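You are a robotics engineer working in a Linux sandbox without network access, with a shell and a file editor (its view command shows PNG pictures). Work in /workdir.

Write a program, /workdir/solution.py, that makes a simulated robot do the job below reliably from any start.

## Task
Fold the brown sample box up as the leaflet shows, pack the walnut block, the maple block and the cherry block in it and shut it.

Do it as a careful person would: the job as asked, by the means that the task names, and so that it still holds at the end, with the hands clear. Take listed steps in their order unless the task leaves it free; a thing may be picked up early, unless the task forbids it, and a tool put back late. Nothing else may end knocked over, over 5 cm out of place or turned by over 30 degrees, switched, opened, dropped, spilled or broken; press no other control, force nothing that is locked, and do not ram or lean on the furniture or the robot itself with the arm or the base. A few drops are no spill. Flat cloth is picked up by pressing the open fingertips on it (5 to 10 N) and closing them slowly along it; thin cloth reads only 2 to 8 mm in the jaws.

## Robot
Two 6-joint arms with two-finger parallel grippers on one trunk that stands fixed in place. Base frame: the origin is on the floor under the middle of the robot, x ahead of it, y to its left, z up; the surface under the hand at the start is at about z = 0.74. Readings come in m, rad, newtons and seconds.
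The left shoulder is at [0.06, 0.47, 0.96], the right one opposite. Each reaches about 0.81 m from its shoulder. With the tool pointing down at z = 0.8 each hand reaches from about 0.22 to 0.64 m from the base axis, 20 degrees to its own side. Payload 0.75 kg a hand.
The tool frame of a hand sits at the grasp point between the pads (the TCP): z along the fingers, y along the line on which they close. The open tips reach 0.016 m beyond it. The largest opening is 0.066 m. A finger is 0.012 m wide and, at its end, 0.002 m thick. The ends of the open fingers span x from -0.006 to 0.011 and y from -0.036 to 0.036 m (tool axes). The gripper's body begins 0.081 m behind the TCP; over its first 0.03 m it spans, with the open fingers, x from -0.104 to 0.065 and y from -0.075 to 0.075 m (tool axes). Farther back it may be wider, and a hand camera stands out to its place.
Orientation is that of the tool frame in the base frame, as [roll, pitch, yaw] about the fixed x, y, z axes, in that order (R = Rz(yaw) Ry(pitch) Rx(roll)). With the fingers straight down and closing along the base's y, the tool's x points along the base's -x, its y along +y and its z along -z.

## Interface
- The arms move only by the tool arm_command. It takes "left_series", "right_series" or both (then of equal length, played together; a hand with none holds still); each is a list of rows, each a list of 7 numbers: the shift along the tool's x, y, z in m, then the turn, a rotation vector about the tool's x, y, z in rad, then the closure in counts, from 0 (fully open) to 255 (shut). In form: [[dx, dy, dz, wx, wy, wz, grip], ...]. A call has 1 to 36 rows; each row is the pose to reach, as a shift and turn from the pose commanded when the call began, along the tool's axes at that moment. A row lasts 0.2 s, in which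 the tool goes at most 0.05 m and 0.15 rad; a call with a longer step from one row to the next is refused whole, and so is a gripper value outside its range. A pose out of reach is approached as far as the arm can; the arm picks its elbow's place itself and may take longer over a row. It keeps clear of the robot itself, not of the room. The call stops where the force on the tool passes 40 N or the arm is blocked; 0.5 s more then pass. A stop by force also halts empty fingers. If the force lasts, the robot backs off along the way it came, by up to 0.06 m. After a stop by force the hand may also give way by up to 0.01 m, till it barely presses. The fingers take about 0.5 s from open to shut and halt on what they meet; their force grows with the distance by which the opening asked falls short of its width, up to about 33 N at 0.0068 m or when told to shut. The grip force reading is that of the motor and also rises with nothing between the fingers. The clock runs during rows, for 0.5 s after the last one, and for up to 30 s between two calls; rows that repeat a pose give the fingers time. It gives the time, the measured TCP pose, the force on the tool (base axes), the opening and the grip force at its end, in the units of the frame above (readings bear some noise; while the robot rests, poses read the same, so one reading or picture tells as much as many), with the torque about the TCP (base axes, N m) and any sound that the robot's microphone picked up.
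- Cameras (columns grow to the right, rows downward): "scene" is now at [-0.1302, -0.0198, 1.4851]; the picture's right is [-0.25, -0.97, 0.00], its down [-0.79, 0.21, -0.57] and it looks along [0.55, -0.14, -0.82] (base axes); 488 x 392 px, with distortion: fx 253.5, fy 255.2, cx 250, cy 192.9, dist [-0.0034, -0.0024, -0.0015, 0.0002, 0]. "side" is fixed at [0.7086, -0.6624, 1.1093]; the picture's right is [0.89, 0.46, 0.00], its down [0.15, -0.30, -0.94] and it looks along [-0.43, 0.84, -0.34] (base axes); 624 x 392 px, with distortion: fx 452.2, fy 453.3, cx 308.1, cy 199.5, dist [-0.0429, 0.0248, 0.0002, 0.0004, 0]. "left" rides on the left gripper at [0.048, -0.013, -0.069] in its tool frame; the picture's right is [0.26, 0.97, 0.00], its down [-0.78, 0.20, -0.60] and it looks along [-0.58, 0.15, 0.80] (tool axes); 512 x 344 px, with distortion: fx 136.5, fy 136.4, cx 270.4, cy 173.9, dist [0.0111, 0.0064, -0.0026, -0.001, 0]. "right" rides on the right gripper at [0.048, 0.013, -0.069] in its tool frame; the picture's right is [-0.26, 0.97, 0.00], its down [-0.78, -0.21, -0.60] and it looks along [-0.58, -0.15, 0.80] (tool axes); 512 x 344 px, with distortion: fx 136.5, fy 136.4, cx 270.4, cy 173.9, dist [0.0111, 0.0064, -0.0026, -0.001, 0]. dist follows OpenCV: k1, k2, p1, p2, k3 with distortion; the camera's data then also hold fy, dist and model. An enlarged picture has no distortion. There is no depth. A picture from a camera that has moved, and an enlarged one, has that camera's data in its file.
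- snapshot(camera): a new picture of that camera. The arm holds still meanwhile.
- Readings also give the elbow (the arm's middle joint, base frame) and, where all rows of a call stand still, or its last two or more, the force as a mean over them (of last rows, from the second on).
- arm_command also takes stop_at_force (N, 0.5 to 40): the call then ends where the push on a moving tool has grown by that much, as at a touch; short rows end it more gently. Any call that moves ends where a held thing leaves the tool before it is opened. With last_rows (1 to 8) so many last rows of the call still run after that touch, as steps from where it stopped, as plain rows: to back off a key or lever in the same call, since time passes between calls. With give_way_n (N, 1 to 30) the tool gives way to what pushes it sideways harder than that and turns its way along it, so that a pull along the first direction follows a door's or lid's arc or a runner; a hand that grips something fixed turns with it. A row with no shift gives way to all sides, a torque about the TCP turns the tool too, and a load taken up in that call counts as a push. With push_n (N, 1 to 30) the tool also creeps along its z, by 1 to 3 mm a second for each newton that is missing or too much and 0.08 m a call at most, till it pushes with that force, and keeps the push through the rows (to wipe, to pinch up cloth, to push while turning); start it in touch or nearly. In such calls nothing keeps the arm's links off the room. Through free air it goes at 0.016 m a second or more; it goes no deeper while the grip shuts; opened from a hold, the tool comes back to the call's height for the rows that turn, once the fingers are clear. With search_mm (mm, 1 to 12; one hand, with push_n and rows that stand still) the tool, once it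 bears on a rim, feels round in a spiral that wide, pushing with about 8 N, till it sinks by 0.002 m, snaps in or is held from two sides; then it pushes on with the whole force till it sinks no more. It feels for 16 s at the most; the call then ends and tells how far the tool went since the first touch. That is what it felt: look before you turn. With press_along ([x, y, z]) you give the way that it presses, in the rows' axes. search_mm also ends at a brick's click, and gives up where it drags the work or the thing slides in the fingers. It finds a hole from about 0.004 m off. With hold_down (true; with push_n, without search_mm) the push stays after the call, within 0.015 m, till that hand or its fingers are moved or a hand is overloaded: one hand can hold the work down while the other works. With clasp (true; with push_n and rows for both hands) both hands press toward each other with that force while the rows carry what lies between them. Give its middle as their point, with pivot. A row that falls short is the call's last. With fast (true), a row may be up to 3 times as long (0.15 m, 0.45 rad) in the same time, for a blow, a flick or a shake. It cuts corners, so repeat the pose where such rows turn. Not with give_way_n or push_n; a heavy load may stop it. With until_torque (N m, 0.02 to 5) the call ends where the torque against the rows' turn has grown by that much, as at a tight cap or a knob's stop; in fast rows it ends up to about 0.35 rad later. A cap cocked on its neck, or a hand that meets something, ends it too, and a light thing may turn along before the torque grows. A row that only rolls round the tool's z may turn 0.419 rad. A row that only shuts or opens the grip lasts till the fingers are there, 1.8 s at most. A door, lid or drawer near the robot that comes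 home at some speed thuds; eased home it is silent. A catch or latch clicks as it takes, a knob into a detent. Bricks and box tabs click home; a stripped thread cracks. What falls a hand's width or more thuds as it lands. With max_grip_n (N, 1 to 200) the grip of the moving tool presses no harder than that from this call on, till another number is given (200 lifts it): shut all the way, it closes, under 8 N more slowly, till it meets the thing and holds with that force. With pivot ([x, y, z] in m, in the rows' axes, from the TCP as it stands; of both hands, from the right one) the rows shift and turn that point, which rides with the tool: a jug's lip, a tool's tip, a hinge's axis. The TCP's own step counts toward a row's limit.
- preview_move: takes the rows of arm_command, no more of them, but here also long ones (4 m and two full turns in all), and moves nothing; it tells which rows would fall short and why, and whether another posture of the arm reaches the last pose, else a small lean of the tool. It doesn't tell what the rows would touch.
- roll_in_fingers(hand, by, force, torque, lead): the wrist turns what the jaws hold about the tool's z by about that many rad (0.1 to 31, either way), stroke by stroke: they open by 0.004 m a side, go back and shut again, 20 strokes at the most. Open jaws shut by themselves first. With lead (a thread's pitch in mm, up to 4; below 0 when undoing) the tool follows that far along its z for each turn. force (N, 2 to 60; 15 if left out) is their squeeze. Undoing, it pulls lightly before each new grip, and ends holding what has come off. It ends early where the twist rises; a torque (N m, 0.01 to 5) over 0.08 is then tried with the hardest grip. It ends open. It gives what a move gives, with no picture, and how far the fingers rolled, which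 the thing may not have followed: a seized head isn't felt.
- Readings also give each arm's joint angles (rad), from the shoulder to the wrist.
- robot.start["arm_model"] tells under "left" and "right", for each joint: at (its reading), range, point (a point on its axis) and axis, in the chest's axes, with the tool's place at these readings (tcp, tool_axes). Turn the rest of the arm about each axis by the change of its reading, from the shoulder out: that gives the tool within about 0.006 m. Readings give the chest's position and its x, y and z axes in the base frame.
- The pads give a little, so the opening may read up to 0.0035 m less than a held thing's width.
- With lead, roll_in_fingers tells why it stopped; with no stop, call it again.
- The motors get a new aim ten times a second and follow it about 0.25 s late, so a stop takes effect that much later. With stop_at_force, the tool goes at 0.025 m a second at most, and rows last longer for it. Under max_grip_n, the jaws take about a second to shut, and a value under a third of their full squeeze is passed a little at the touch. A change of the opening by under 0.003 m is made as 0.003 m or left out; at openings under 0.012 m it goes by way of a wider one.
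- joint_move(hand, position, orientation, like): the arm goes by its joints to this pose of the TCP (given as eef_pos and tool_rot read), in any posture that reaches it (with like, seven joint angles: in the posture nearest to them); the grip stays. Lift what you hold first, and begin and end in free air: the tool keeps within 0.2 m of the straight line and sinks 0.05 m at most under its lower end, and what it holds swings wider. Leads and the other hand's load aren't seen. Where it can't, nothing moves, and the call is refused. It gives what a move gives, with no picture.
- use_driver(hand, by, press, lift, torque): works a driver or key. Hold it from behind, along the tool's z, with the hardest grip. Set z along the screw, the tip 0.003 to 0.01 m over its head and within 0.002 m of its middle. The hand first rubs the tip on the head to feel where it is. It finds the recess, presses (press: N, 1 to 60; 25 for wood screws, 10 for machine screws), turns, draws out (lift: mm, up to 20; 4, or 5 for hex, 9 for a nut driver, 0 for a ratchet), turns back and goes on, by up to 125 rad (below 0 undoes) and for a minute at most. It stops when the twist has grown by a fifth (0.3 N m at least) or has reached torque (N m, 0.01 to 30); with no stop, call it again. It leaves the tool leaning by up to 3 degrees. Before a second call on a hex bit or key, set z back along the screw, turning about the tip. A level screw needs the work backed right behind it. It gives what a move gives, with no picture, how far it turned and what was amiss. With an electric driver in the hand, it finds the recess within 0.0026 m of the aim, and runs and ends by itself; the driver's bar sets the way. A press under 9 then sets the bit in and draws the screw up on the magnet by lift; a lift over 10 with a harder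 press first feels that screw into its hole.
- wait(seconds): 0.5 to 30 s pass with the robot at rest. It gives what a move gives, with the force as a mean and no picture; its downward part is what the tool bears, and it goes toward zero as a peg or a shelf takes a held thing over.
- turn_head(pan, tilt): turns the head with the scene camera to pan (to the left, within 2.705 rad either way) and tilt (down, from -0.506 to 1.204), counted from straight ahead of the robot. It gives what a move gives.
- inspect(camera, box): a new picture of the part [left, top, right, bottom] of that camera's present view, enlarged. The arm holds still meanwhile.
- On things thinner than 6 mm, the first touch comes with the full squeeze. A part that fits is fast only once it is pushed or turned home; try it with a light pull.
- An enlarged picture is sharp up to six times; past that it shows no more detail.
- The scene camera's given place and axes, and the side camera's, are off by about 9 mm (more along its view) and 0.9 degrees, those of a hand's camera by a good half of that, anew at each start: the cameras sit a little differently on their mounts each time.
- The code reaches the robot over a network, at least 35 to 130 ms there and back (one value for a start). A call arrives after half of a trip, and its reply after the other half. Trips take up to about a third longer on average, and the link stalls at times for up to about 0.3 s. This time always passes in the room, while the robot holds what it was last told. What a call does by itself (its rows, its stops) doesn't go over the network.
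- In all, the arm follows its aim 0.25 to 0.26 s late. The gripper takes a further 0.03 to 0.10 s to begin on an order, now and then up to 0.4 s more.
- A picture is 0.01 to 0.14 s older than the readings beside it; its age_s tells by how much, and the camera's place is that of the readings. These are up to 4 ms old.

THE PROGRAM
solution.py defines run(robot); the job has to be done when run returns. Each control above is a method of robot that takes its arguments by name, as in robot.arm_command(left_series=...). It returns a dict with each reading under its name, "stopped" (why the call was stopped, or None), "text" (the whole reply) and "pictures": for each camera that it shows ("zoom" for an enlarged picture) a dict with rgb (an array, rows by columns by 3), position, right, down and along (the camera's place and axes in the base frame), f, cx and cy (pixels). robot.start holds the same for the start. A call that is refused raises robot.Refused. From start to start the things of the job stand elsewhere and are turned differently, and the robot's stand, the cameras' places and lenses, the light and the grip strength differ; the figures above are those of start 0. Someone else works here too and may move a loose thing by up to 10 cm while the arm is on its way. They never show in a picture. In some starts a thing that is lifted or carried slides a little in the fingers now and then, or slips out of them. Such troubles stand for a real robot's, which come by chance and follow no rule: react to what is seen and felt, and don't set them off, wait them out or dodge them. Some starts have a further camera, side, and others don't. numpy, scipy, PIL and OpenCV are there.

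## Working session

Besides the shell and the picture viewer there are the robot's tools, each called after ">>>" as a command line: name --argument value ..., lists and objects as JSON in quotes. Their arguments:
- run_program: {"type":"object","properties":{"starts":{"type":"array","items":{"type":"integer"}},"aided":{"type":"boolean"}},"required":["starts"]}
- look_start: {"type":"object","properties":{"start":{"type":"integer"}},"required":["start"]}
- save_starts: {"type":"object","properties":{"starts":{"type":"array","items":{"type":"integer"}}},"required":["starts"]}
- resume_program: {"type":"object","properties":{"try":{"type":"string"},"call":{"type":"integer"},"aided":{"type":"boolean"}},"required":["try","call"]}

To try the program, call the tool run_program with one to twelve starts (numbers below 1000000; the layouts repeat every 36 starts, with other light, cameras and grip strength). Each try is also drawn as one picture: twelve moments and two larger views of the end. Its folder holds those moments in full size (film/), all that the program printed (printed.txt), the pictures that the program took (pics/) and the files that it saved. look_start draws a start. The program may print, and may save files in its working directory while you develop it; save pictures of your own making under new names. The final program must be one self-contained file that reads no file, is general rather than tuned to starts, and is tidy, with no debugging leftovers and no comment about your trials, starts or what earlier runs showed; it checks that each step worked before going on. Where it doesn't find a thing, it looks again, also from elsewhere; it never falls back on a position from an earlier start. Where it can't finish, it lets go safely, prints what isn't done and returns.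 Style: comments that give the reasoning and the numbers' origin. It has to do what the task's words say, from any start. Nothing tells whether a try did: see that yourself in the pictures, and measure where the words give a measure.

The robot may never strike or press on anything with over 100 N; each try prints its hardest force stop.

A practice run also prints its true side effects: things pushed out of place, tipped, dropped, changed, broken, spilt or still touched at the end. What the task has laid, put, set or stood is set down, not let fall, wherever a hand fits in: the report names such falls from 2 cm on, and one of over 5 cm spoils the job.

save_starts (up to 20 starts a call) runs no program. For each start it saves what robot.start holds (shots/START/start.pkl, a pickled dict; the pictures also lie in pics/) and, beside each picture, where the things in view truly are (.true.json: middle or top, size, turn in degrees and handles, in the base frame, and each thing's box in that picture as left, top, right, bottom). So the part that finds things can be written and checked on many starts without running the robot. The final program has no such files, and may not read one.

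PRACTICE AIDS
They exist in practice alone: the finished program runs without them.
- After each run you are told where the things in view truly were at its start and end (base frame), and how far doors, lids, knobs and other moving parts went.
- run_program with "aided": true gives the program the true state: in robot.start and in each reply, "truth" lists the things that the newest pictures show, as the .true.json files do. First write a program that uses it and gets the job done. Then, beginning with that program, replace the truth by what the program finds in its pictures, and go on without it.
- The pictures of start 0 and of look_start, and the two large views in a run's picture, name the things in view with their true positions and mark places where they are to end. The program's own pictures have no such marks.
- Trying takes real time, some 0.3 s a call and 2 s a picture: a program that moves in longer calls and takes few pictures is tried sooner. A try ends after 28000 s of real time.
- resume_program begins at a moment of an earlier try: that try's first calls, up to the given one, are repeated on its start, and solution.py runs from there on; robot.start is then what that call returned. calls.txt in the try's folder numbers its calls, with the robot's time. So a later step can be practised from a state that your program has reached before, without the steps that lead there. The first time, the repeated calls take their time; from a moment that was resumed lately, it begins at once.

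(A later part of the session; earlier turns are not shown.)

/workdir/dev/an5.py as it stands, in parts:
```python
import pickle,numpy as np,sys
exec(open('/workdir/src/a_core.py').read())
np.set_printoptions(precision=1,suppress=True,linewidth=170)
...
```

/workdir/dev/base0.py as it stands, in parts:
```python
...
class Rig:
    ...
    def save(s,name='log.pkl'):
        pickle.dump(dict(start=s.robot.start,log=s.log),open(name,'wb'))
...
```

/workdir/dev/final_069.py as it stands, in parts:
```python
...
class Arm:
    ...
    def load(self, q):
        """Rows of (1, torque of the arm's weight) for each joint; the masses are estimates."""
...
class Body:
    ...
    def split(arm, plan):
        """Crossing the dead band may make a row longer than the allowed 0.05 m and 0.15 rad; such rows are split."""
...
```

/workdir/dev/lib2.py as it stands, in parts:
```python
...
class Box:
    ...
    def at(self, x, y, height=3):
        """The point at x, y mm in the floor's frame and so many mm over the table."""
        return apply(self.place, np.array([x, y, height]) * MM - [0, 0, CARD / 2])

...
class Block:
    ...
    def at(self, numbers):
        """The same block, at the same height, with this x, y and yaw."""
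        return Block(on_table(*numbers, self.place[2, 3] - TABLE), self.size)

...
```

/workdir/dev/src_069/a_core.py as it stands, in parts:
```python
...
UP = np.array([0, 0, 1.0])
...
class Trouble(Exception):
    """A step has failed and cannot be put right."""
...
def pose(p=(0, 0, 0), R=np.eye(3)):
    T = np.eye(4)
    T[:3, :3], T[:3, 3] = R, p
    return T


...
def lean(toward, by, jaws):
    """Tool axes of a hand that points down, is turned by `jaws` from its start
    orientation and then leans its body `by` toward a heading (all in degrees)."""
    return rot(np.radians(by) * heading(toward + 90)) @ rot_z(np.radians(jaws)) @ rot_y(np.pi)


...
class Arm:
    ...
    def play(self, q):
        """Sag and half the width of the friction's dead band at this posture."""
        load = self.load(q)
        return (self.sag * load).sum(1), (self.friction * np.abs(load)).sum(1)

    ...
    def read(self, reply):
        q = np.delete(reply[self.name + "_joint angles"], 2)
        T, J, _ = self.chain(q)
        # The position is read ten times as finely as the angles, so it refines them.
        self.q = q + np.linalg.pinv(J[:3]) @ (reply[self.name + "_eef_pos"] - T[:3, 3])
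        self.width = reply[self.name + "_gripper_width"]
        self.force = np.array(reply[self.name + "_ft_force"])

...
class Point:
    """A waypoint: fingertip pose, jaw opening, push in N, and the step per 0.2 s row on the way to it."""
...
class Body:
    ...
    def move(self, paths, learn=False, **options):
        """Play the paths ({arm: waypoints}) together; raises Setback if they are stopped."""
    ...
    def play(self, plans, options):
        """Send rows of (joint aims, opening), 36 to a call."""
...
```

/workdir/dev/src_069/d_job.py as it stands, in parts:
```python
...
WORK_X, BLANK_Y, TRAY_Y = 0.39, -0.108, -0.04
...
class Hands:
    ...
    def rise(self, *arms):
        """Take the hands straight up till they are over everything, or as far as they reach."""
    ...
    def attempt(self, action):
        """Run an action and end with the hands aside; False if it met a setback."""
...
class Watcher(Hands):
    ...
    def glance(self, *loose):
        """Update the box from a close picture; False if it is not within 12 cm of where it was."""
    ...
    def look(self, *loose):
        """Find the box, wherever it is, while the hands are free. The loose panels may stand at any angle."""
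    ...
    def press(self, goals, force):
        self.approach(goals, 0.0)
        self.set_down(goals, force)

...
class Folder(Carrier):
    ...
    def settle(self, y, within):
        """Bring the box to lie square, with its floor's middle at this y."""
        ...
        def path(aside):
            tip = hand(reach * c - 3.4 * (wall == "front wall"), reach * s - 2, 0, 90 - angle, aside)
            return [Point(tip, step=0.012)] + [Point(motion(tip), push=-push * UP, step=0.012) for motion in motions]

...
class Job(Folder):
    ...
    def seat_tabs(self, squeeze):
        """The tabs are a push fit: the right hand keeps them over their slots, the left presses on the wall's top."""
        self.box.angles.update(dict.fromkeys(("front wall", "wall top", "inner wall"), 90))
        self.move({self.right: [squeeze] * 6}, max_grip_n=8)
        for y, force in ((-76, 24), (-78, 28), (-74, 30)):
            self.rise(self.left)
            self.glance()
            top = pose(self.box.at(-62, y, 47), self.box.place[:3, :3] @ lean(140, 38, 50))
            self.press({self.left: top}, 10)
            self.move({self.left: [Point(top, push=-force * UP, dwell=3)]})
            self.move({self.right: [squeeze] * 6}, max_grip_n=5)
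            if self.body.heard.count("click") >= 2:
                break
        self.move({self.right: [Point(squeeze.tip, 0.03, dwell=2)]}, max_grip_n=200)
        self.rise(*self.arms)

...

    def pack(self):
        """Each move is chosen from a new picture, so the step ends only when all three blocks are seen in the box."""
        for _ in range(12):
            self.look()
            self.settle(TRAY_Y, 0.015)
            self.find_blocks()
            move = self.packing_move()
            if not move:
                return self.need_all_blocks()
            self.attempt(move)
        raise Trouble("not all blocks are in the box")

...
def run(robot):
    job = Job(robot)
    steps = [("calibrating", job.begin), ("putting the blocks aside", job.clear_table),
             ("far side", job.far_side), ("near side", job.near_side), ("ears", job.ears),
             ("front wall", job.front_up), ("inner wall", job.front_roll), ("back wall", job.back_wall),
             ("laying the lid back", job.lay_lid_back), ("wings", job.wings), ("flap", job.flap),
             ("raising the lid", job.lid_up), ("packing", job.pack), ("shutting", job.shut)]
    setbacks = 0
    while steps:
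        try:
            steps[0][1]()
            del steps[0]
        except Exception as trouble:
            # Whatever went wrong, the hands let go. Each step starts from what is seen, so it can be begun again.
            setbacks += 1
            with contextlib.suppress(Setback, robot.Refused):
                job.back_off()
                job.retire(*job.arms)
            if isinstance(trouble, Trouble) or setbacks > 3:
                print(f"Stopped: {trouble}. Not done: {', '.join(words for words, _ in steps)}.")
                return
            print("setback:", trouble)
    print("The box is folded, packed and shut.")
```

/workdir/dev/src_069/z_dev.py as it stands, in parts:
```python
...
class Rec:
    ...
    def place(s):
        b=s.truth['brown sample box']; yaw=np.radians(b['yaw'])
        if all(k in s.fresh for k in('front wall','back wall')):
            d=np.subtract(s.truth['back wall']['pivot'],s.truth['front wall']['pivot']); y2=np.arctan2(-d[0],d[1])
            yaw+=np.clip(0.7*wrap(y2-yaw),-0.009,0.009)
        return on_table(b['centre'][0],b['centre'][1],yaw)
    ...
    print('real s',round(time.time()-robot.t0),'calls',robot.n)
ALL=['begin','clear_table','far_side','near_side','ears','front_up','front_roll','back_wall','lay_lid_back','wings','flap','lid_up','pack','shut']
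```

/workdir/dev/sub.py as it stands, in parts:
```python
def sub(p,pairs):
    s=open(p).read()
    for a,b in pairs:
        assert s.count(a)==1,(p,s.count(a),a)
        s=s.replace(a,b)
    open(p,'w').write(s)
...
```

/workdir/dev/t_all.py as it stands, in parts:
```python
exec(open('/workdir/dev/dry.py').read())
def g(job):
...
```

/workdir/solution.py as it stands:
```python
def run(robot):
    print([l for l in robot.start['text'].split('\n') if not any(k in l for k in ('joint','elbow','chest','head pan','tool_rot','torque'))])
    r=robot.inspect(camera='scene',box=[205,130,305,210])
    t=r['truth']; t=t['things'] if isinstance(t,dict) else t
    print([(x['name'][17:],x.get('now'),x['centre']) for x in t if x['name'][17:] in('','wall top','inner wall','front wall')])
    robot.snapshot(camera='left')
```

>>> resume_program --try "069_start35" --call 377 --aided true

```text
start 35: the program ran to its end; ended at 757 s after 2 calls; force stops 0; side effects: sample box front is still touched; sample box inner is still touched; sample box left side is still touched; picture: runs/071_start35/film.png
truly, at the start (base frame, m): brown sample box middle [0.323, 0.053, 0.741], turned 9.0 degrees; walnut block middle [0.522, 0.241, 0.749], turned -54.0 degrees; brown sample box inside top [0.323, 0.055, 0.743], turned 9.0 degrees; maple block middle [0.536, 0.029, 0.749], turned 38.0 degrees; cherry block middle [0.483, -0.161, 0.749], turned 164.0 degrees; brown sample box wall top middle [0.343, -0.076, 0.741], turned to -0.0 degrees (shut 90.0, open 0.0); brown sample box front wall middle [0.339, -0.05, 0.741], turned to -0.0 degrees (shut 90.0, open 0.0); brown sample box inner wall middle [0.347, -0.101, 0.741], turned to 0.0 degrees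 (shut 90.0, open 0.0); brown sample box right lid wing middle [0.384, 0.271, 0.741], turned to 0.0 degrees (shut 90.0, open 0.0); brown sample box right front ear middle [0.442, -0.036, 0.741], turned to -0.0 degrees (shut 90.0, open 0.0); brown sample box right back ear middle [0.409, 0.171, 0.741], turned to 0.0 degrees (shut 90.0, open 0.0); brown sample box left front ear middle [0.237, -0.069, 0.741], turned to -0.0 degrees (shut 90.0, open 0.0); brown sample box back wall middle [0.307, 0.156, 0.741], turned to -0.0 degrees (shut 90.0, open 0.0); brown sample box lid middle [0.291, 0.254, 0.741], turned to 0.0 degrees (shut 90.0, open 0.0); brown sample box right side middle [0.426, 0.069, 0.741], turned to 0.0 degrees (shut 90.0, open 0.0); brown sample box left side middle [0.22, 0.037, 0.741], turned to 0.0 degrees (shut 90.0, open 0.0)
truly, at the end (base frame, m): brown sample box middle [0.386, -0.039, 0.742], turned -1.0 degrees; walnut block middle [0.398, -0.422, 0.749], turned 0.0 degrees; brown sample box inside top [0.386, -0.037, 0.743], turned -1.0 degrees; maple block middle [0.659, -0.302, 0.749], turned 180.0 degrees; cherry block middle [0.397, -0.343, 0.749], turned 179.0 degrees; brown sample box right front ear middle [0.438, -0.118, 0.765], turned to 89.6 degrees (shut 90.0, open 0.0); brown sample box left front ear middle [0.332, -0.116, 0.764], turned to 89.6 degrees (shut 90.0, open 0.0); brown sample box inner wall middle [0.385, -0.114, 0.765], turned to 100.1 degrees (shut 90.0, open 0.0); brown sample box front wall middle [0.384, -0.12, 0.764], turned to 89.6 degrees (shut 90.0, open 0.0); brown sample box wall top middle [0.385, -0.117, 0.787], turned to 80.4 degrees (shut 90.0, open 0.0); brown sample box left side middle [0.305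, -0.037, 0.764], turned to 90.8 degrees (shut 90.0, open 0.0); brown sample box right side middle [0.468, -0.04, 0.764], turned to 88.7 degrees (shut 90.0, open 0.0); brown sample box left back ear middle [0.331, 0.04, 0.764], turned to 91.8 degrees (shut 90.0, open 0.0); brown sample box right back ear middle [0.443, 0.039, 0.764], turned to 90.2 degrees (shut 90.0, open 0.0); brown sample box back wall middle [0.387, 0.066, 0.742], turned to -0.0 degrees (shut 90.0, open 0.0); brown sample box left lid wing middle [0.295, 0.169, 0.742], turned to 1.3 degrees (shut 90.0, open 0.0)
truly, parts that move: brown sample box wall top turns from 90 (shut) to 0 (open) degrees: -0 at the start, -0 to 97.8 on the way, 80.4 at the end; brown sample box front wall turns from 90 (shut) to 0 (open) degrees: -0 at the start, -0 to 90.6 on the way, 89.6 at the end; brown sample box inner wall turns from 90 (shut) to 0 (open) degrees: 0 at the start, 0 to 110.2 on the way, 100.1 at the end; brown sample box right lid wing turns from 90 (shut) to 0 (open) degrees: 0 at the start, 0 to 1.5 on the way, 1.3 at the end; brown sample box right front ear turns from 90 (shut) to 0 (open) degrees: -0 at the start, -20.7 to 164.4 on the way, 89.6 at the end; brown sample box right back ear turns from 90 (shut) to 0 (open) degrees: 0 at the start, -20.7 to 158.4 on the way, 90.2 at the end; brown sample box left front ear turns from 90 (shut) to 0 (open) degrees: -0 at the start, -66 to 162.4 on the way, 89.6 at the end; brown sample box back wall turns from 90 (shut) to 0 (open) degrees: -0 at the start, -1.4 to 4.1 on the way, -0 at the end
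['time: 756.7', 'left_eef_pos: [0.3197, -0.0913, 0.788]', 'left_ft_force: [-1.7, 8.8, 25.0]', 'left_mean force: [-2.15, 7.44, 23.24]', 'left_gripper_width: 0.0', 'left_gripper_force: 25.2', 'right_eef_pos: [0.434, -0.1237, 0.7685]', 'right_ft_force: [6.2, 4.9, 1.1]', 'right_mean force: [5.61, 5.35, 1.23]', 'right_gripper_width: 0.0084', 'right_gripper_force: 24.0']
[('', None, [0.386, -0.039, 0.742]), ('', None, [0.398, -0.422, 0.749]), ('', None, [0.659, -0.302, 0.749]), ('', None, [0.397, -0.343, 0.749]), ('inner wall', 100.1, [0.385, -0.114, 0.765]), ('front wall', 89.6, [0.384, -0.12, 0.764]), ('wall top', 80.4, [0.385, -0.117, 0.787])]
```

```bash
cd /workdir && cp dev/final_069.py solution.py; python3 - <<'EOF'
import pickle,glob
from PIL import Image
L=pickle.load(open('runs/070_start35/log.pkl','rb'))
for e in L:
    if 368<=e['n']<=381 and e['call']=='arm_command': r=e['r']; print(e['n'],e['args'].get('max_grip_n'),r['left_eef_pos'],r['left_ft_force'],r['right_eef_pos'],r['right_gripper_width'],r['right_gripper_force'])
F=sorted(glob.glob('runs/069_start35/pics/*.png')); print([f[-12:] for f in F if '355'<=f.split('/')[-1][:3]<='385'], glob.glob('runs/071_start35/pics/*.png'))
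EOF
```

```text
368 None [0.3912, 0.0207, 0.7597] [-8.4, 7.9, 22.4] [0.4355, -0.1186, 0.7666] 0.0264 2.3
369 None [0.3914, 0.0203, 0.7598] [-4.6, 5.1, 21.3] [0.4356, -0.1274, 0.7668] 0.0082 32.8
370 8 [0.3914, 0.0203, 0.7598] [-4.4, 3.6, 21.1] [0.4356, -0.1275, 0.7669] 0.0087 9.3
372 200 [0.3893, 0.0203, 0.8445] [0.7, -0.3, -8.1] [0.4356, -0.1274, 0.7669] 0.0087 8.7
374 None [0.3196, -0.1055, 0.8427] [-4.0, 18.5, 3.5] [0.4356, -0.1274, 0.7669] 0.0087 8.6
375 None [0.3195, -0.1043, 0.7994] [-1.0, 4.4, 16.2] [0.4358, -0.1279, 0.7667] 0.0089 9.4
376 None [0.3197, -0.1035, 0.7984] [-2.6, 6.6, 24.3] [0.4361, -0.1281, 0.7669] 0.0089 8.7
378 5 [0.3197, -0.1034, 0.7982] [-1.7, 6.7, 24.1] [0.4361, -0.1281, 0.7669] 0.0089 7.2
380 200 [0.3196, -0.1031, 0.798] [-1.1, 5.6, 22.7] [0.4366, -0.1286, 0.7669] 0.03 0.0
['355_zoom.png', '365_zoom.png', '367_zoom.png', '370_zoom.png', '379_zoom.png', '381_zoom.png', '384_zoom.png'] ['runs/071_start35/pics/427_zoom.png', 'runs/071_start35/pics/428_left.png']
```

```bash
cd /workdir && python3 - <<'EOF'
import pickle,glob,json,cv2,numpy as np
from PIL import Image
F=sorted(glob.glob('runs/069_start35/pics/*.png')); F=[f for f in F if '405'<=f.split('/')[-1][:3]<='440']; print([f[-12:] for f in F])
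L=pickle.load(open('runs/070_start35/log.pkl','rb'))
def crop(a): h,w=a.shape[:2]; return cv2.resize(a[int(h*.3):int(h*.78),int(w*.48):int(w*.92)],(420,368),interpolation=cv2.INTER_CUBIC)
ims=[crop(np.array(Image.open(f).convert('RGB'))) for f in F[:4]]
ims.append(cv2.resize(np.array(Image.open('runs/071_start35/pics/427_zoom.png').convert('RGB')),(420,368)))
ims+= [crop(cv2.imdecode(e['r']['pictures']['zoom']['rgb'],1)) for e in L if e['n']==377]
Image.fromarray(np.vstack([np.hstack(ims[:3]),np.hstack(ims[3:6])])).save('m.png')
EOF
```

```text
['408_zoom.png', '415_zoom.png', '421_zoom.png', '429_zoom.png', '431_zoom.png', '438_zoom.png']
```

View /workdir/m.png

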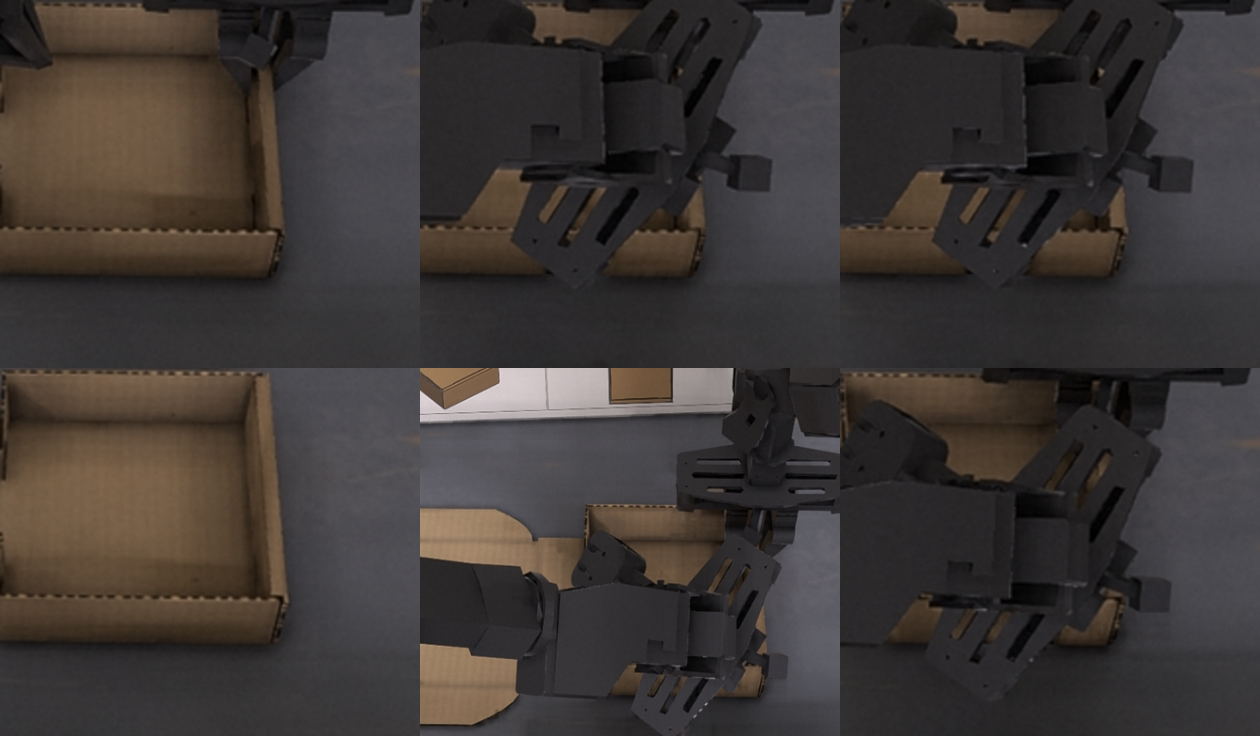

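```bash
cd /workdir && grep -h -o "heard: [a-z, ]*" runs/*/out.txt runs/*/printed.txt | sort | uniq -c; grep -l "heard: click'" runs/*/out.txt runs/*/printed.txt; cat > solution.py <<'EOF'
def run(robot):
    def show(r):
        print([l for l in r['text'].split('\n') if any(k in l for k in ('eef','ft_force','right_grip','heard','stop'))])
        t=robot.inspect(camera='scene',box=[205,130,305,210])['truth']; t=t['things'] if isinstance(t,dict) else t
        print([(x['name'][17:],x.get('now'),x['centre']) for x in t if x['name'][17:] in('wall top','inner wall')])
    show(robot.start)
    show(robot.arm_command(right_series=[[0]*6+[255]]*6,max_grip_n=5))
    show(robot.arm_command(right_series=[[0]*6+[139]]*3,max_grip_n=200))
EOF
```

```text
     45 heard: click, click
```

>>> resume_program --try "069_start35" --call 365 --aided true

```text
start 35: the program ran to its end; ended at 745 s after 5 calls; force stops 0; side effects: sample box roll is still touched; picture: runs/072_start35/film.png
truly, at the start (base frame, m): brown sample box middle [0.323, 0.053, 0.741], turned 9.0 degrees; walnut block middle [0.522, 0.241, 0.749], turned -54.0 degrees; brown sample box inside top [0.323, 0.055, 0.743], turned 9.0 degrees; maple block middle [0.536, 0.029, 0.749], turned 38.0 degrees; cherry block middle [0.483, -0.161, 0.749], turned 164.0 degrees; brown sample box wall top middle [0.343, -0.076, 0.741], turned to -0.0 degrees (shut 90.0, open 0.0); brown sample box front wall middle [0.339, -0.05, 0.741], turned to -0.0 degrees (shut 90.0, open 0.0); brown sample box inner wall middle [0.347, -0.101, 0.741], turned to 0.0 degrees (shut 90.0, open 0.0); brown sample box right lid wing middle [0.384, 0.271, 0.741], turned to 0.0 degrees (shut 90.0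, open 0.0); brown sample box right front ear middle [0.442, -0.036, 0.741], turned to -0.0 degrees (shut 90.0, open 0.0); brown sample box right back ear middle [0.409, 0.171, 0.741], turned to 0.0 degrees (shut 90.0, open 0.0); brown sample box left front ear middle [0.237, -0.069, 0.741], turned to -0.0 degrees (shut 90.0, open 0.0); brown sample box back wall middle [0.307, 0.156, 0.741], turned to -0.0 degrees (shut 90.0, open 0.0); brown sample box lid middle [0.291, 0.254, 0.741], turned to 0.0 degrees (shut 90.0, open 0.0); brown sample box right side middle [0.426, 0.069, 0.741], turned to 0.0 degrees (shut 90.0, open 0.0); brown sample box left side middle [0.22, 0.037, 0.741], turned to 0.0 degrees (shut 90.0, open 0.0)
truly, at the end (base frame, m): brown sample box middle [0.386, -0.038, 0.742], turned -1.0 degrees; walnut block middle [0.398, -0.422, 0.749], turned 0.0 degrees; brown sample box inside top [0.386, -0.036, 0.743], turned -1.0 degrees; maple block middle [0.659, -0.302, 0.749], turned 180.0 degrees; cherry block middle [0.397, -0.343, 0.749], turned 179.0 degrees; brown sample box right front ear middle [0.437, -0.117, 0.764], turned to 89.6 degrees (shut 90.0, open 0.0); brown sample box left front ear middle [0.331, -0.115, 0.764], turned to 89.6 degrees (shut 90.0, open 0.0); brown sample box front wall middle [0.384, -0.12, 0.764], turned to 89.6 degrees (shut 90.0, open 0.0); brown sample box inner wall middle [0.384, -0.112, 0.765], turned to 91.8 degrees (shut 90.0, open 0.0); brown sample box wall top middle [0.384, -0.116, 0.787], turned to 87.3 degrees (shut 90.0, open 0.0); brown sample box left side middle [0.304, -0.036, 0.764], turned to 90.7 degrees (shut 90.0, open 0.0); brown sample box right side middle [0.467, -0.039, 0.764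], turned to 89.0 degrees (shut 90.0, open 0.0); brown sample box left back ear middle [0.331, 0.041, 0.764], turned to 91.8 degrees (shut 90.0, open 0.0); brown sample box right back ear middle [0.443, 0.039, 0.764], turned to 90.2 degrees (shut 90.0, open 0.0); brown sample box back wall middle [0.387, 0.066, 0.742], turned to -0.0 degrees (shut 90.0, open 0.0); brown sample box left lid wing middle [0.295, 0.17, 0.742], turned to 1.3 degrees (shut 90.0, open 0.0)
truly, parts that move: brown sample box wall top turns from 90 (shut) to 0 (open) degrees: -0 at the start, -0 to 97.8 on the way, 87.3 at the end; brown sample box front wall turns from 90 (shut) to 0 (open) degrees: -0 at the start, -0 to 90.6 on the way, 89.6 at the end; brown sample box inner wall turns from 90 (shut) to 0 (open) degrees: 0 at the start, 0 to 110.2 on the way, 91.8 at the end; brown sample box right lid wing turns from 90 (shut) to 0 (open) degrees: 0 at the start, 0 to 1.5 on the way, 1.3 at the end; brown sample box right front ear turns from 90 (shut) to 0 (open) degrees: -0 at the start, -20.7 to 164.4 on the way, 89.6 at the end; brown sample box right back ear turns from 90 (shut) to 0 (open) degrees: 0 at the start, -20.7 to 158.4 on the way, 90.2 at the end; brown sample box left front ear turns from 90 (shut) to 0 (open) degrees: -0 at the start, -66 to 162.4 on the way, 89.6 at the end; brown sample box back wall turns from 90 (shut) to 0 (open) degrees: -0 at the start, -1.4 to 4.1 on the way, -0 at the end
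['left_eef_pos: [0.3186, -0.0982, 0.7997]', 'left_ft_force: [1.0, 0.7, 24.2]', 'right_eef_pos: [0.4336, -0.1231, 0.7686]', 'right_ft_force: [6.3, 5.6, 1.1]', 'right_gripper_width: 0.0084', 'right_gripper_force: 23.8']
[('inner wall', 107.2, [0.384, -0.113, 0.766]), ('wall top', 73.1, [0.384, -0.116, 0.788])]
['left_eef_pos: [0.3186, -0.0981, 0.7995]', 'left_ft_force: [0.3, 1.0, 23.4]', 'right_eef_pos: [0.4336, -0.1231, 0.7686]', 'right_ft_force: [5.3, 5.9, 0.0]', 'right_gripper_width: 0.0084', 'right_gripper_force: 23.6']
[('inner wall', 105.6, [0.384, -0.113, 0.766]), ('wall top', 74.7, [0.384, -0.116, 0.787])]
['left_eef_pos: [0.3186, -0.0978, 0.7981]', 'left_ft_force: [-0.3, 0.4, 22.7]', 'right_eef_pos: [0.434, -0.1236, 0.7685]', 'right_ft_force: [7.6, 6.4, 1.3]', 'right_gripper_width: 0.0304', 'right_gripper_force: 0.1', 'heard: click, click']
[('inner wall', 91.8, [0.384, -0.112, 0.765]), ('wall top', 87.3, [0.384, -0.116, 0.787])]
```

```bash
cd /workdir && cat > /tmp/ed.py <<'EOF'
import sys; sys.path.insert(0,'/workdir/dev')
from sub import *
sub('/workdir/src/a_core.py',[('''        self.width = reply[self.name + "_gripper_width"]
''','''        self.width, self.squeeze = reply[self.name + "_gripper_width"], reply[self.name + "_gripper_force"]
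''')])
sub('/workdir/src/d_job.py',[('''        for y, force in ((-76, 24), (-78, 28), (-74, 30)):
            self.rise(self.left)
            self.glance()
''','''        self.rise(self.left)
        self.glance()
        for y, force in ((-76, 24), (-78, 28), (-75, 30)):
            self.rise(self.left)
'''),
('''            if self.body.heard.count("click") >= 2:
''','''            # Jaws that have not eased hold the inner wall up by friction; then it goes home as they open.
            if self.body.heard.count("click") >= 2 or self.right.squeeze > 15:
'''),
('''        self.move({self.right: [Point(squeeze.tip, 0.03, dwell=2)]}, max_grip_n=200)
''','''        self.move({self.right: [Point(squeeze.tip, 0.03, dwell=4)]}, max_grip_n=200)
'''),
('''    def pack(self):
''','''    def press_front(self):
        """Press the double wall's top level. The fingertips' 12 mm lie across it, so they cannot slip off."""
        top = pose(self.box.at(0, -76, 48), self.box.place[:3, :3] @ lean(0, 0, -90))
        self.press({self.right: top}, 10)
        self.move({self.right: [Point(top, push=-24 * UP, dwell=8)]})
        self.rise(self.right)

    def firm_tabs(self):
        """Tipping the box by its front wall draws the tabs up by half a millimetre, so they are pressed home again."""
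        for _ in range(4):
            self.settle(TRAY_Y, 0.015)
            if self.attempt(self.press_front):
                return
            self.look()
        raise Trouble("the tabs could not be pressed home")

    def pack(self):
'''),
('''             ("raising the lid", job.lid_up), ("packing", job.pack), ("shutting", job.shut)]''',
'''             ("raising the lid", job.lid_up), ("pressing the tabs home", job.firm_tabs),
             ("packing", job.pack), ("shutting", job.shut)]''')])
sub('/workdir/src/z_dev.py',[("'lid_up','pack'","'lid_up','firm_tabs','pack'")])
EOF
python3 /tmp/ed.py; cat > dev/x4.py <<'EOF'
class T(Aided): traced=('seat_tabs','press_front')
def run(robot):
    play(robot,ALL,quiet=True,cls=T)
EOF
dev/mk.sh dev/x4.py; awk 'length>120' src/[a-d]*.py; python3 dev/t_all.py 5 | tail -12; python3 - <<'EOF'
import pickle,glob
for d in sorted(glob.glob('/workdir/runs/0[56]*_*/log.pkl')):
    L=pickle.load(open(d,'rb')); g=[e['r']['right_gripper_force'] for e in L if e['args'].get('max_grip_n') in(5,8) and e['tag']=='front_roll']
    if g: print(d[14:25],g,end='; ')
EOF
```

```text
flap
lid_up
    305 hands 285 body-table 30 deck 140 q4 0.69 q2 1.66
    306 hands 258 body-table 30 deck 140 q4 0.69 q2 1.48
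firm_tabs
pack
  put walnut right [0.39  0.004 0.75 ] lean 0
  put maple right [ 0.39  -0.044  0.75 ] lean 0
  put cherry right [ 0.39  -0.077  0.75 ] lean 0
shut
    350 hands 23 body-table 72 deck 146 q4 0.60 q2 1.34
3614 358
058_start36 [8.6, 6.7]; 058_start37 [8.9, 7.0]; 058_start38 [8.7, 6.8]; 058_start40 [9.3, 4.3]; 058_start43 [10.0, 6.8]; 058_start44 [25.3, 6.6]; 058_start46 [9.8, 7.0]; 058_start47 [8.1, 6.7]; 060_start39 [9.4, 6.4, 6.4, 6.6, 9.8, 6.6]; 060_start41 [9.2, 5.6]; 060_start42 [8.7, 5.6]; 060_start45 [9.3, 5.2]; 060_start72 [9.0, 5.6]; 060_start74 [8.4, 5.5]; 060_start79 [9.1, 7.1]; 060_start82 [10.0, 6.4]; 068_start29 [9.2, 5.9]; 068_start30 [8.5, 6.9]; 068_start33 [10.2, 5.8]; 068_start65 [8.9, 6.7]; 
```

>>> run_program --starts '[35,30,44]' --aided true

```text
start 35: the program ran to its end; ended at 1353 s after 629 calls; force stops 0; side effects: none; picture: runs/073_start35/film.png
truly, at the start (base frame, m): brown sample box middle [0.323, 0.053, 0.741], turned 9.0 degrees; walnut block middle [0.522, 0.241, 0.749], turned -54.0 degrees; brown sample box inside top [0.323, 0.055, 0.743], turned 9.0 degrees; maple block middle [0.536, 0.029, 0.749], turned 38.0 degrees; cherry block middle [0.483, -0.161, 0.749], turned 164.0 degrees; brown sample box wall top middle [0.343, -0.076, 0.741], turned to -0.0 degrees (shut 90.0, open 0.0); brown sample box front wall middle [0.339, -0.05, 0.741], turned to -0.0 degrees (shut 90.0, open 0.0); brown sample box inner wall middle [0.347, -0.101, 0.741], turned to 0.0 degrees (shut 90.0, open 0.0); brown sample box right lid wing middle [0.384, 0.271, 0.741], turned to 0.0 degrees (shut 90.0, open 0.0); brown sample box right front ear middle [0.442, -0.036, 0.741], turned to -0.0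 degrees (shut 90.0, open 0.0); brown sample box right back ear middle [0.409, 0.171, 0.741], turned to 0.0 degrees (shut 90.0, open 0.0); brown sample box left front ear middle [0.237, -0.069, 0.741], turned to -0.0 degrees (shut 90.0, open 0.0); brown sample box back wall middle [0.307, 0.156, 0.741], turned to -0.0 degrees (shut 90.0, open 0.0); brown sample box lid middle [0.291, 0.254, 0.741], turned to 0.0 degrees (shut 90.0, open 0.0); brown sample box right side middle [0.426, 0.069, 0.741], turned to 0.0 degrees (shut 90.0, open 0.0); brown sample box left side middle [0.22, 0.037, 0.741], turned to 0.0 degrees (shut 90.0, open 0.0)
truly, at the end (base frame, m): brown sample box middle [0.39, -0.044, 0.741], turned -1.0 degrees; walnut block middle [0.389, 0.014, 0.752], turned -1.0 degrees; brown sample box inside top [0.39, -0.042, 0.743], turned -1.0 degrees; maple block middle [0.391, -0.027, 0.752], turned 175.0 degrees; cherry block middle [0.388, -0.077, 0.752], turned 178.0 degrees; brown sample box wall top middle [0.388, -0.122, 0.787], turned to 90.0 degrees (shut 90.0, open 0.0); brown sample box left front ear middle [0.336, -0.121, 0.763], turned to 89.6 degrees (shut 90.0, open 0.0); brown sample box front wall middle [0.388, -0.126, 0.764], turned to 89.4 degrees (shut 90.0, open 0.0); brown sample box inner wall middle [0.388, -0.119, 0.764], turned to 89.1 degrees (shut 90.0, open 0.0); brown sample box lid flap middle [0.388, -0.114, 0.765], turned to 85.7 degrees (shut 90.0, open 0.0); brown sample box right front ear middle [0.44, -0.123, 0.763], turned to 89.6 degrees (shut 90.0, open 0.0); brown sample box lid middle [0.39, -0.037, 0.785], turned to 93.9 degrees (shut 90.0, open 0.0); brown sample box left side middle [0.309, -0.042,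 0.764], turned to 91.7 degrees (shut 90.0, open 0.0); brown sample box left lid wing middle [0.315, -0.038, 0.768], turned to 98.7 degrees (shut 90.0, open 0.0); brown sample box left back ear middle [0.336, 0.035, 0.763], turned to 90.0 degrees (shut 90.0, open 0.0); brown sample box back wall middle [0.391, 0.039, 0.764], turned to 87.4 degrees (shut 90.0, open 0.0)
truly, parts that move: brown sample box wall top turns from 90 (shut) to 0 (open) degrees: -0 at the start, -0 to 97.7 on the way, 90 at the end; brown sample box front wall turns from 90 (shut) to 0 (open) degrees: -0 at the start, -0 to 90.7 on the way, 89.4 at the end; brown sample box inner wall turns from 90 (shut) to 0 (open) degrees: 0 at the start, 0 to 110.3 on the way, 89.1 at the end; brown sample box right lid wing turns from 90 (shut) to 0 (open) degrees: 0 at the start, 0 to 172 on the way, 101.7 at the end; brown sample box right front ear turns from 90 (shut) to 0 (open) degrees: -0 at the start, -27.9 to 161.7 on the way, 89.6 at the end; brown sample box right back ear turns from 90 (shut) to 0 (open) degrees: 0 at the start, -27.9 to 161.4 on the way, 90.2 at the end; brown sample box left front ear turns from 90 (shut) to 0 (open) degrees: -0 at the start, -70.1 to 163.6 on the way, 89.6 at the end; brown sample box back wall turns from 90 (shut) to 0 (open) degrees: -0 at the start, -1.6 to 90.6 on the way, 87.4 at the end
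real s 1487 calls 629

start 30: the program ran to its end; ended at 1341 s after 619 calls; force stops 0; side effects: none; picture: runs/073_start30/film.png
truly, at the start (base frame, m): brown sample box middle [0.429, 0.099, 0.741], turned -9.0 degrees; walnut block middle [0.635, 0.285, 0.749], turned -146.0 degrees; brown sample box inside top [0.429, 0.1, 0.743], turned -9.0 degrees; maple block middle [0.631, 0.074, 0.749], turned -165.0 degrees; cherry block middle [0.534, -0.14, 0.749], turned 149.0 degrees; brown sample box inner wall middle [0.405, -0.055, 0.741], turned to 0.0 degrees (shut 90.0, open 0.0); brown sample box wall top middle [0.409, -0.03, 0.741], turned to -0.0 degrees (shut 90.0, open 0.0); brown sample box front wall middle [0.413, -0.004, 0.741], turned to -0.0 degrees (shut 90.0, open 0.0); brown sample box right front ear middle [0.516, -0.022, 0.741], turned to -0.0 degrees (shut 90.0, open 0.0); brown sample box left front ear middle [0.31, 0.009, 0.741], turned to -0.0 degrees (shut 90.0, open 0.0); brown sample box left back ear middle [0.341, 0.217, 0.741], turned to 0.0 degrees (shut 90.0, open 0.0); brown sample box back wall middle [0.444, 0.202, 0.741], turned to -0.0 degrees (shut 90.0, open 0.0); brown sample box left lid wing middle [0.366, 0.317, 0.741], turned to 0.0 degrees (shut 90.0, open 0.0); brown sample box right side middle [0.532, 0.083, 0.741], turned to 0.0 degrees (shut 90.0, open 0.0); brown sample box left side middle [0.326, 0.114, 0.741], turned to 0.0 degrees (shut 90.0, open 0.0); brown sample box lid middle [0.459, 0.3, 0.741], turned to 0.0 degrees (shut 90.0, open 0.0)
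truly, at the end (base frame, m): brown sample box middle [0.394, -0.044, 0.741], turned 0.0 degrees; walnut block middle [0.396, 0.014, 0.752], turned 0.0 degrees; brown sample box inside top [0.394, -0.042, 0.743], turned 0.0 degrees; maple block middle [0.396, -0.03, 0.752], turned 180.0 degrees; cherry block middle [0.394, -0.076, 0.752], turned 180.0 degrees; brown sample box wall top middle [0.394, -0.122, 0.787], turned to 90.4 degrees (shut 90.0, open 0.0); brown sample box left front ear middle [0.341, -0.122, 0.763], turned to 89.6 degrees (shut 90.0, open 0.0); brown sample box front wall middle [0.394, -0.126, 0.764], turned to 89.4 degrees (shut 90.0, open 0.0); brown sample box inner wall middle [0.394, -0.118, 0.764], turned to 88.7 degrees (shut 90.0, open 0.0); brown sample box lid flap middle [0.394, -0.114, 0.765], turned to 85.7 degrees (shut 90.0, open 0.0); brown sample box right front ear middle [0.446, -0.122, 0.763], turned to 89.6 degrees (shut 90.0, open 0.0); brown sample box lid middle [0.394, -0.037, 0.785], turned to 94.0 degrees (shut 90.0, open 0.0); brown sample box left side middle [0.313, -0.043, 0.764], turned to 91.7 degrees (shut 90.0, open 0.0); brown sample box left lid wing middle [0.32, -0.039, 0.768], turned to 99.6 degrees (shut 90.0, open 0.0); brown sample box left back ear middle [0.339, 0.035, 0.763], turned to 90.2 degrees (shut 90.0, open 0.0); brown sample box back wall middle [0.394, 0.039, 0.764], turned to 87.4 degrees (shut 90.0, open 0.0)
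truly, parts that move: brown sample box inner wall turns from 90 (shut) to 0 (open) degrees: 0 at the start, 0 to 109.4 on the way, 88.7 at the end; brown sample box wall top turns from 90 (shut) to 0 (open) degrees: -0 at the start, -0 to 97.9 on the way, 90.4 at the end; brown sample box front wall turns from 90 (shut) to 0 (open) degrees: -0 at the start, -0 to 90.7 on the way, 89.4 at the end; brown sample box right front ear turns from 90 (shut) to 0 (open) degrees: -0 at the start, -25.7 to 163.6 on the way, 89.6 at the end; brown sample box left front ear turns from 90 (shut) to 0 (open) degrees: -0 at the start, -66.6 to 163.5 on the way, 89.6 at the end; brown sample box left back ear turns from 90 (shut) to 0 (open) degrees: 0 at the start, -66.5 to 159.2 on the way, 90.2 at the end; brown sample box back wall turns from 90 (shut) to 0 (open) degrees: -0 at the start, -1.6 to 90.6 on the way, 87.4 at the end; brown sample box left lid wing turns from 90 (shut) to 0 (open) degrees: 0 at the start, 0 to 167.5 on the way, 99.6 at the end
real s 1499 calls 619

start 44: the program ran to its end; ended at 1344 s after 599 calls; force stops 0; side effects: none; picture: runs/073_start44/film.png
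truly, at the start (base frame, m): brown sample box middle [0.295, -0.061, 0.741], turned 22.0 degrees; walnut block middle [0.485, 0.214, 0.749], turned 110.0 degrees; brown sample box inside top [0.294, -0.059, 0.743], turned 22.0 degrees; maple block middle [0.535, 0.028, 0.749], turned -162.0 degrees; cherry block middle [0.531, -0.069, 0.749], turned 8.0 degrees; brown sample box right lid wing middle [0.303, 0.166, 0.741], turned to 0.0 degrees (shut 90.0, open 0.0); brown sample box right back ear middle [0.352, 0.075, 0.741], turned to 0.0 degrees (shut 90.0, open 0.0); brown sample box front wall middle [0.335, -0.157, 0.741], turned to -0.0 degrees (shut 90.0, open 0.0); brown sample box wall top middle [0.345, -0.181, 0.741], turned to -0.0 degrees (shut 90.0, open 0.0); brown sample box inner wall middle [0.355, -0.205, 0.741], turned to 0.0 degrees (shut 90.0, open 0.0); brown sample box right front ear middle [0.432, -0.12, 0.741], turned to -0.0 degrees (shut 90.0, open 0.0); brown sample box right side middle [0.391, -0.021, 0.741], turned to 0.0 degrees (shut 90.0, open 0.0); brown sample box left front ear middle [0.24, -0.199, 0.741], turned to -0.0 degrees (shut 90.0, open 0.0); brown sample box lid middle [0.217, 0.127, 0.741], turned to -0.0 degrees (shut 90.0, open 0.0); brown sample box left side middle [0.199, -0.101, 0.741], turned to 0.0 degrees (shut 90.0, open 0.0); brown sample box back wall middle [0.255, 0.035, 0.741], turned to -0.0 degrees (shut 90.0, open 0.0)
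truly, at the end (base frame, m): brown sample box middle [0.387, -0.041, 0.741], turned -1.0 degrees; walnut block middle [0.388, 0.016, 0.752], turned 179.0 degrees; brown sample box inside top [0.387, -0.039, 0.743], turned -1.0 degrees; maple block middle [0.389, -0.024, 0.752], turned 177.0 degrees; cherry block middle [0.387, -0.073, 0.752], turned 0.0 degrees; brown sample box wall top middle [0.386, -0.119, 0.787], turned to 90.2 degrees (shut 90.0, open 0.0); brown sample box left front ear middle [0.334, -0.119, 0.763], turned to 89.6 degrees (shut 90.0, open 0.0); brown sample box front wall middle [0.386, -0.123, 0.764], turned to 89.4 degrees (shut 90.0, open 0.0); brown sample box inner wall middle [0.386, -0.115, 0.764], turned to 88.9 degrees (shut 90.0, open 0.0); brown sample box lid flap middle [0.386, -0.111, 0.766], turned to 86.2 degrees (shut 90.0, open 0.0); brown sample box right front ear middle [0.438, -0.12, 0.763], turned to 89.6 degrees (shut 90.0, open 0.0); brown sample box lid middle [0.387, -0.034, 0.785], turned to 93.4 degrees (shut 90.0, open 0.0); brown sample box left side middle [0.306, -0.04, 0.764], turned to 91.7 degrees (shut 90.0, open 0.0); brown sample box left lid wing middle [0.312, -0.036, 0.768], turned to 95.6 degrees (shut 90.0, open 0.0); brown sample box left back ear middle [0.333, 0.038, 0.763], turned to 91.4 degrees (shut 90.0, open 0.0)
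truly, parts that move: brown sample box right lid wing turns from 90 (shut) to 0 (open) degrees: 0 at the start, 0 to 172 on the way, 101.7 at the end; brown sample box right back ear turns from 90 (shut) to 0 (open) degrees: 0 at the start, -27.9 to 160 on the way, 90.5 at the end; brown sample box front wall turns from 90 (shut) to 0 (open) degrees: -0 at the start, -0 to 90.7 on the way, 89.4 at the end; brown sample box wall top turns from 90 (shut) to 0 (open) degrees: -0 at the start, -0 to 98.1 on the way, 90.2 at the end; brown sample box inner wall turns from 90 (shut) to 0 (open) degrees: 0 at the start, 0 to 107.7 on the way, 88.9 at the end; brown sample box right front ear turns from 90 (shut) to 0 (open) degrees: -0 at the start, -27.9 to 162.1 on the way, 89.6 at the end; brown sample box right side turns from 90 (shut) to 0 (open) degrees: 0 at the start, 0 to 146.4 on the way, 91.6 at the end; brown sample box left front ear turns from 90 (shut) to 0 (open) degrees: -0 at the start, -56.8 to 165.4 on the way, 89.6 at the end
real s 1480 calls 599
```

```bash
cd /workdir && for s in 35 30 44; do grep -E "press_front|seat_tabs:1[0-9]|setback|Trace" runs/073_start$s/out.txt | cut -c1-150; done; for d in runs/06[08]_* runs/073_*; do echo -n "${d:5}: "; sed -n '/== wings/,/== flap/p' $d/out.txt | grep until | grep -oE "[nf]W=[0-9]+/[0-9]+" | tr '\n' ' '; echo; done
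```

```text
setback: the maple block sits askew in the fingers
setback: the maple block sits askew in the fingers
   seat_tabs:10 378 [-62.8 -76.   46.6] [-0.8 -0.   1.1] w0.0 g25.8 [ 0.1 -4.1 27.2] [0.388, -0.04] y0 t1 wt=82 iw=99
   seat_tabs:11 380 [ 43.6 -79.3   5.1] [-1.  -1.8 -1.9] w8.9 g7.1 [-4.6 -4.3  0.6] [0.388, -0.041] y-1 t0 wt=84 iw=96
   seat_tabs:15 382 [ 44.4 -78.5   5. ] [-0.2 -1.1 -2. ] w30.0 g0.0 [10.4  9.6 -1.4] [0.388, -0.041] y-1 t0 wt=89 iw=90
   press_front:4 549 [ -1.2 -76.1  45.9] [-1.7 -0.1 -0.6] w0.0 g25.8 [ 0.3 -0.6 25.4] [0.39, -0.042] y-1 t0 bw=41 lid=5 flap?=66 fs=92 fW?=102 nW?=99
   seat_tabs:10 361 [-64.1 -75.2  46.7] [-2.1  0.7  1.2] w0.0 g25.8 [  2.2 -12.3  25.7] [0.393, -0.036] y1 t0 wt=80 iw=100
   seat_tabs:11 363 [ 45.  -79.4   7. ] [ 0.9 -1.7  0. ] w8.6 g17.6 [-1.8 -0.9 -1.5] [0.393, -0.036] y1 t0 
   seat_tabs:15 365 [ 45.  -79.4   7. ] [ 0.9 -1.7  0. ] w30.6 g0.1 [-1.6  0.1 -1.5] [0.393, -0.036] y1 t0 wt=89 iw=90
   press_front:4 539 [ -0.8 -76.2  45.8] [-0.9 -0.3 -0.7] w0.0 g25.8 [-0.1 -1.5 25.9] [0.394, -0.041] y0 t0 bw=40 lid=4 flap?=67 fs=92 fW?=102 nW?=100
   seat_tabs:10 339 [-61.5 -75.1  46.5] [0.5 0.9 1. ] w0.0 g26.1 [ 1.9 -2.8 25.5] [0.39, -0.039] y2 t0 wt=88 iw=93
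   seat_tabs:11 341 [ 45.6 -80.2   6.8] [ 1.8 -1.9 -0.2] w9.1 g7.1 [10.5  8.8  0.5] [0.39, -0.039] y2 t0 wt=90 iw=91
   seat_tabs:15 343 [ 45.7 -80.3   6.8] [ 1.9 -2.  -0.2] w30.0 g0.0 [-1.1 -0.3 -0.5] [0.39, -0.039] y2 t0 iw=88
   press_front:4 519 [ -1.2 -74.7  45.3] [-1.5  1.1 -1.2] w0.0 g25.9 [-0.9  0.4 24.8] [0.388, -0.037] y0 t0 bw=42 lid=5 flap?=68 fs=92 fW?=102 nW?=96
060_start39: nW=10/8 fW=9/8 nW=93/92 fW=98/96 
060_start41: nW=11/8 fW=7/8 nW=43/42 nW=98/99 fW=104/102 
060_start42: nW=10/8 fW=74/8 nW=97/97 fW=100/99 
060_start45: nW=10/8 fW=8/8 nW=95/94 fW=103/102 
060_start72: nW=11/8 fW=7/8 nW=93/94 fW=100/98 
060_start74: nW=8/7 fW=7/8 nW=95/96 fW=103/102 
060_start79: nW=12/8 fW=7/8 nW=92/92 nW=102/103 fW=104/102 
060_start82: nW=11/8 fW=8/8 nW=96/96 fW=99/98 
068_start29: nW=10/8 fW=8/8 nW=88/89 nW=101/102 fW=103/101 
068_start30: nW=11/8 fW=75/8 nW=43/43 nW=98/99 fW=102/102 
068_start33: nW=10/8 fW=9/8 nW=96/96 fW=103/102 
068_start65: nW=10/8 fW=7/8 nW=89/90 nW=99/100 fW=97/95 
073_start30: nW=10/8 fW=75/8 nW=89/88 nW=100/100 fW=102/102 
073_start35: nW=11/8 fW=9/8 nW=100/99 fW=103/102 
073_start44: nW=11/8 fW=9/8 nW=96/96 fW=104/102 
```

```bash
cd /workdir && cat src/a_core.py src/b_box.py src/c_vision.py src/d_job.py > solution.py && cp solution.py dev/final_074.py && cp -r src dev/src_074 && python3 dev/unused.py solution.py
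```

```text
unused def run
long lines []
```

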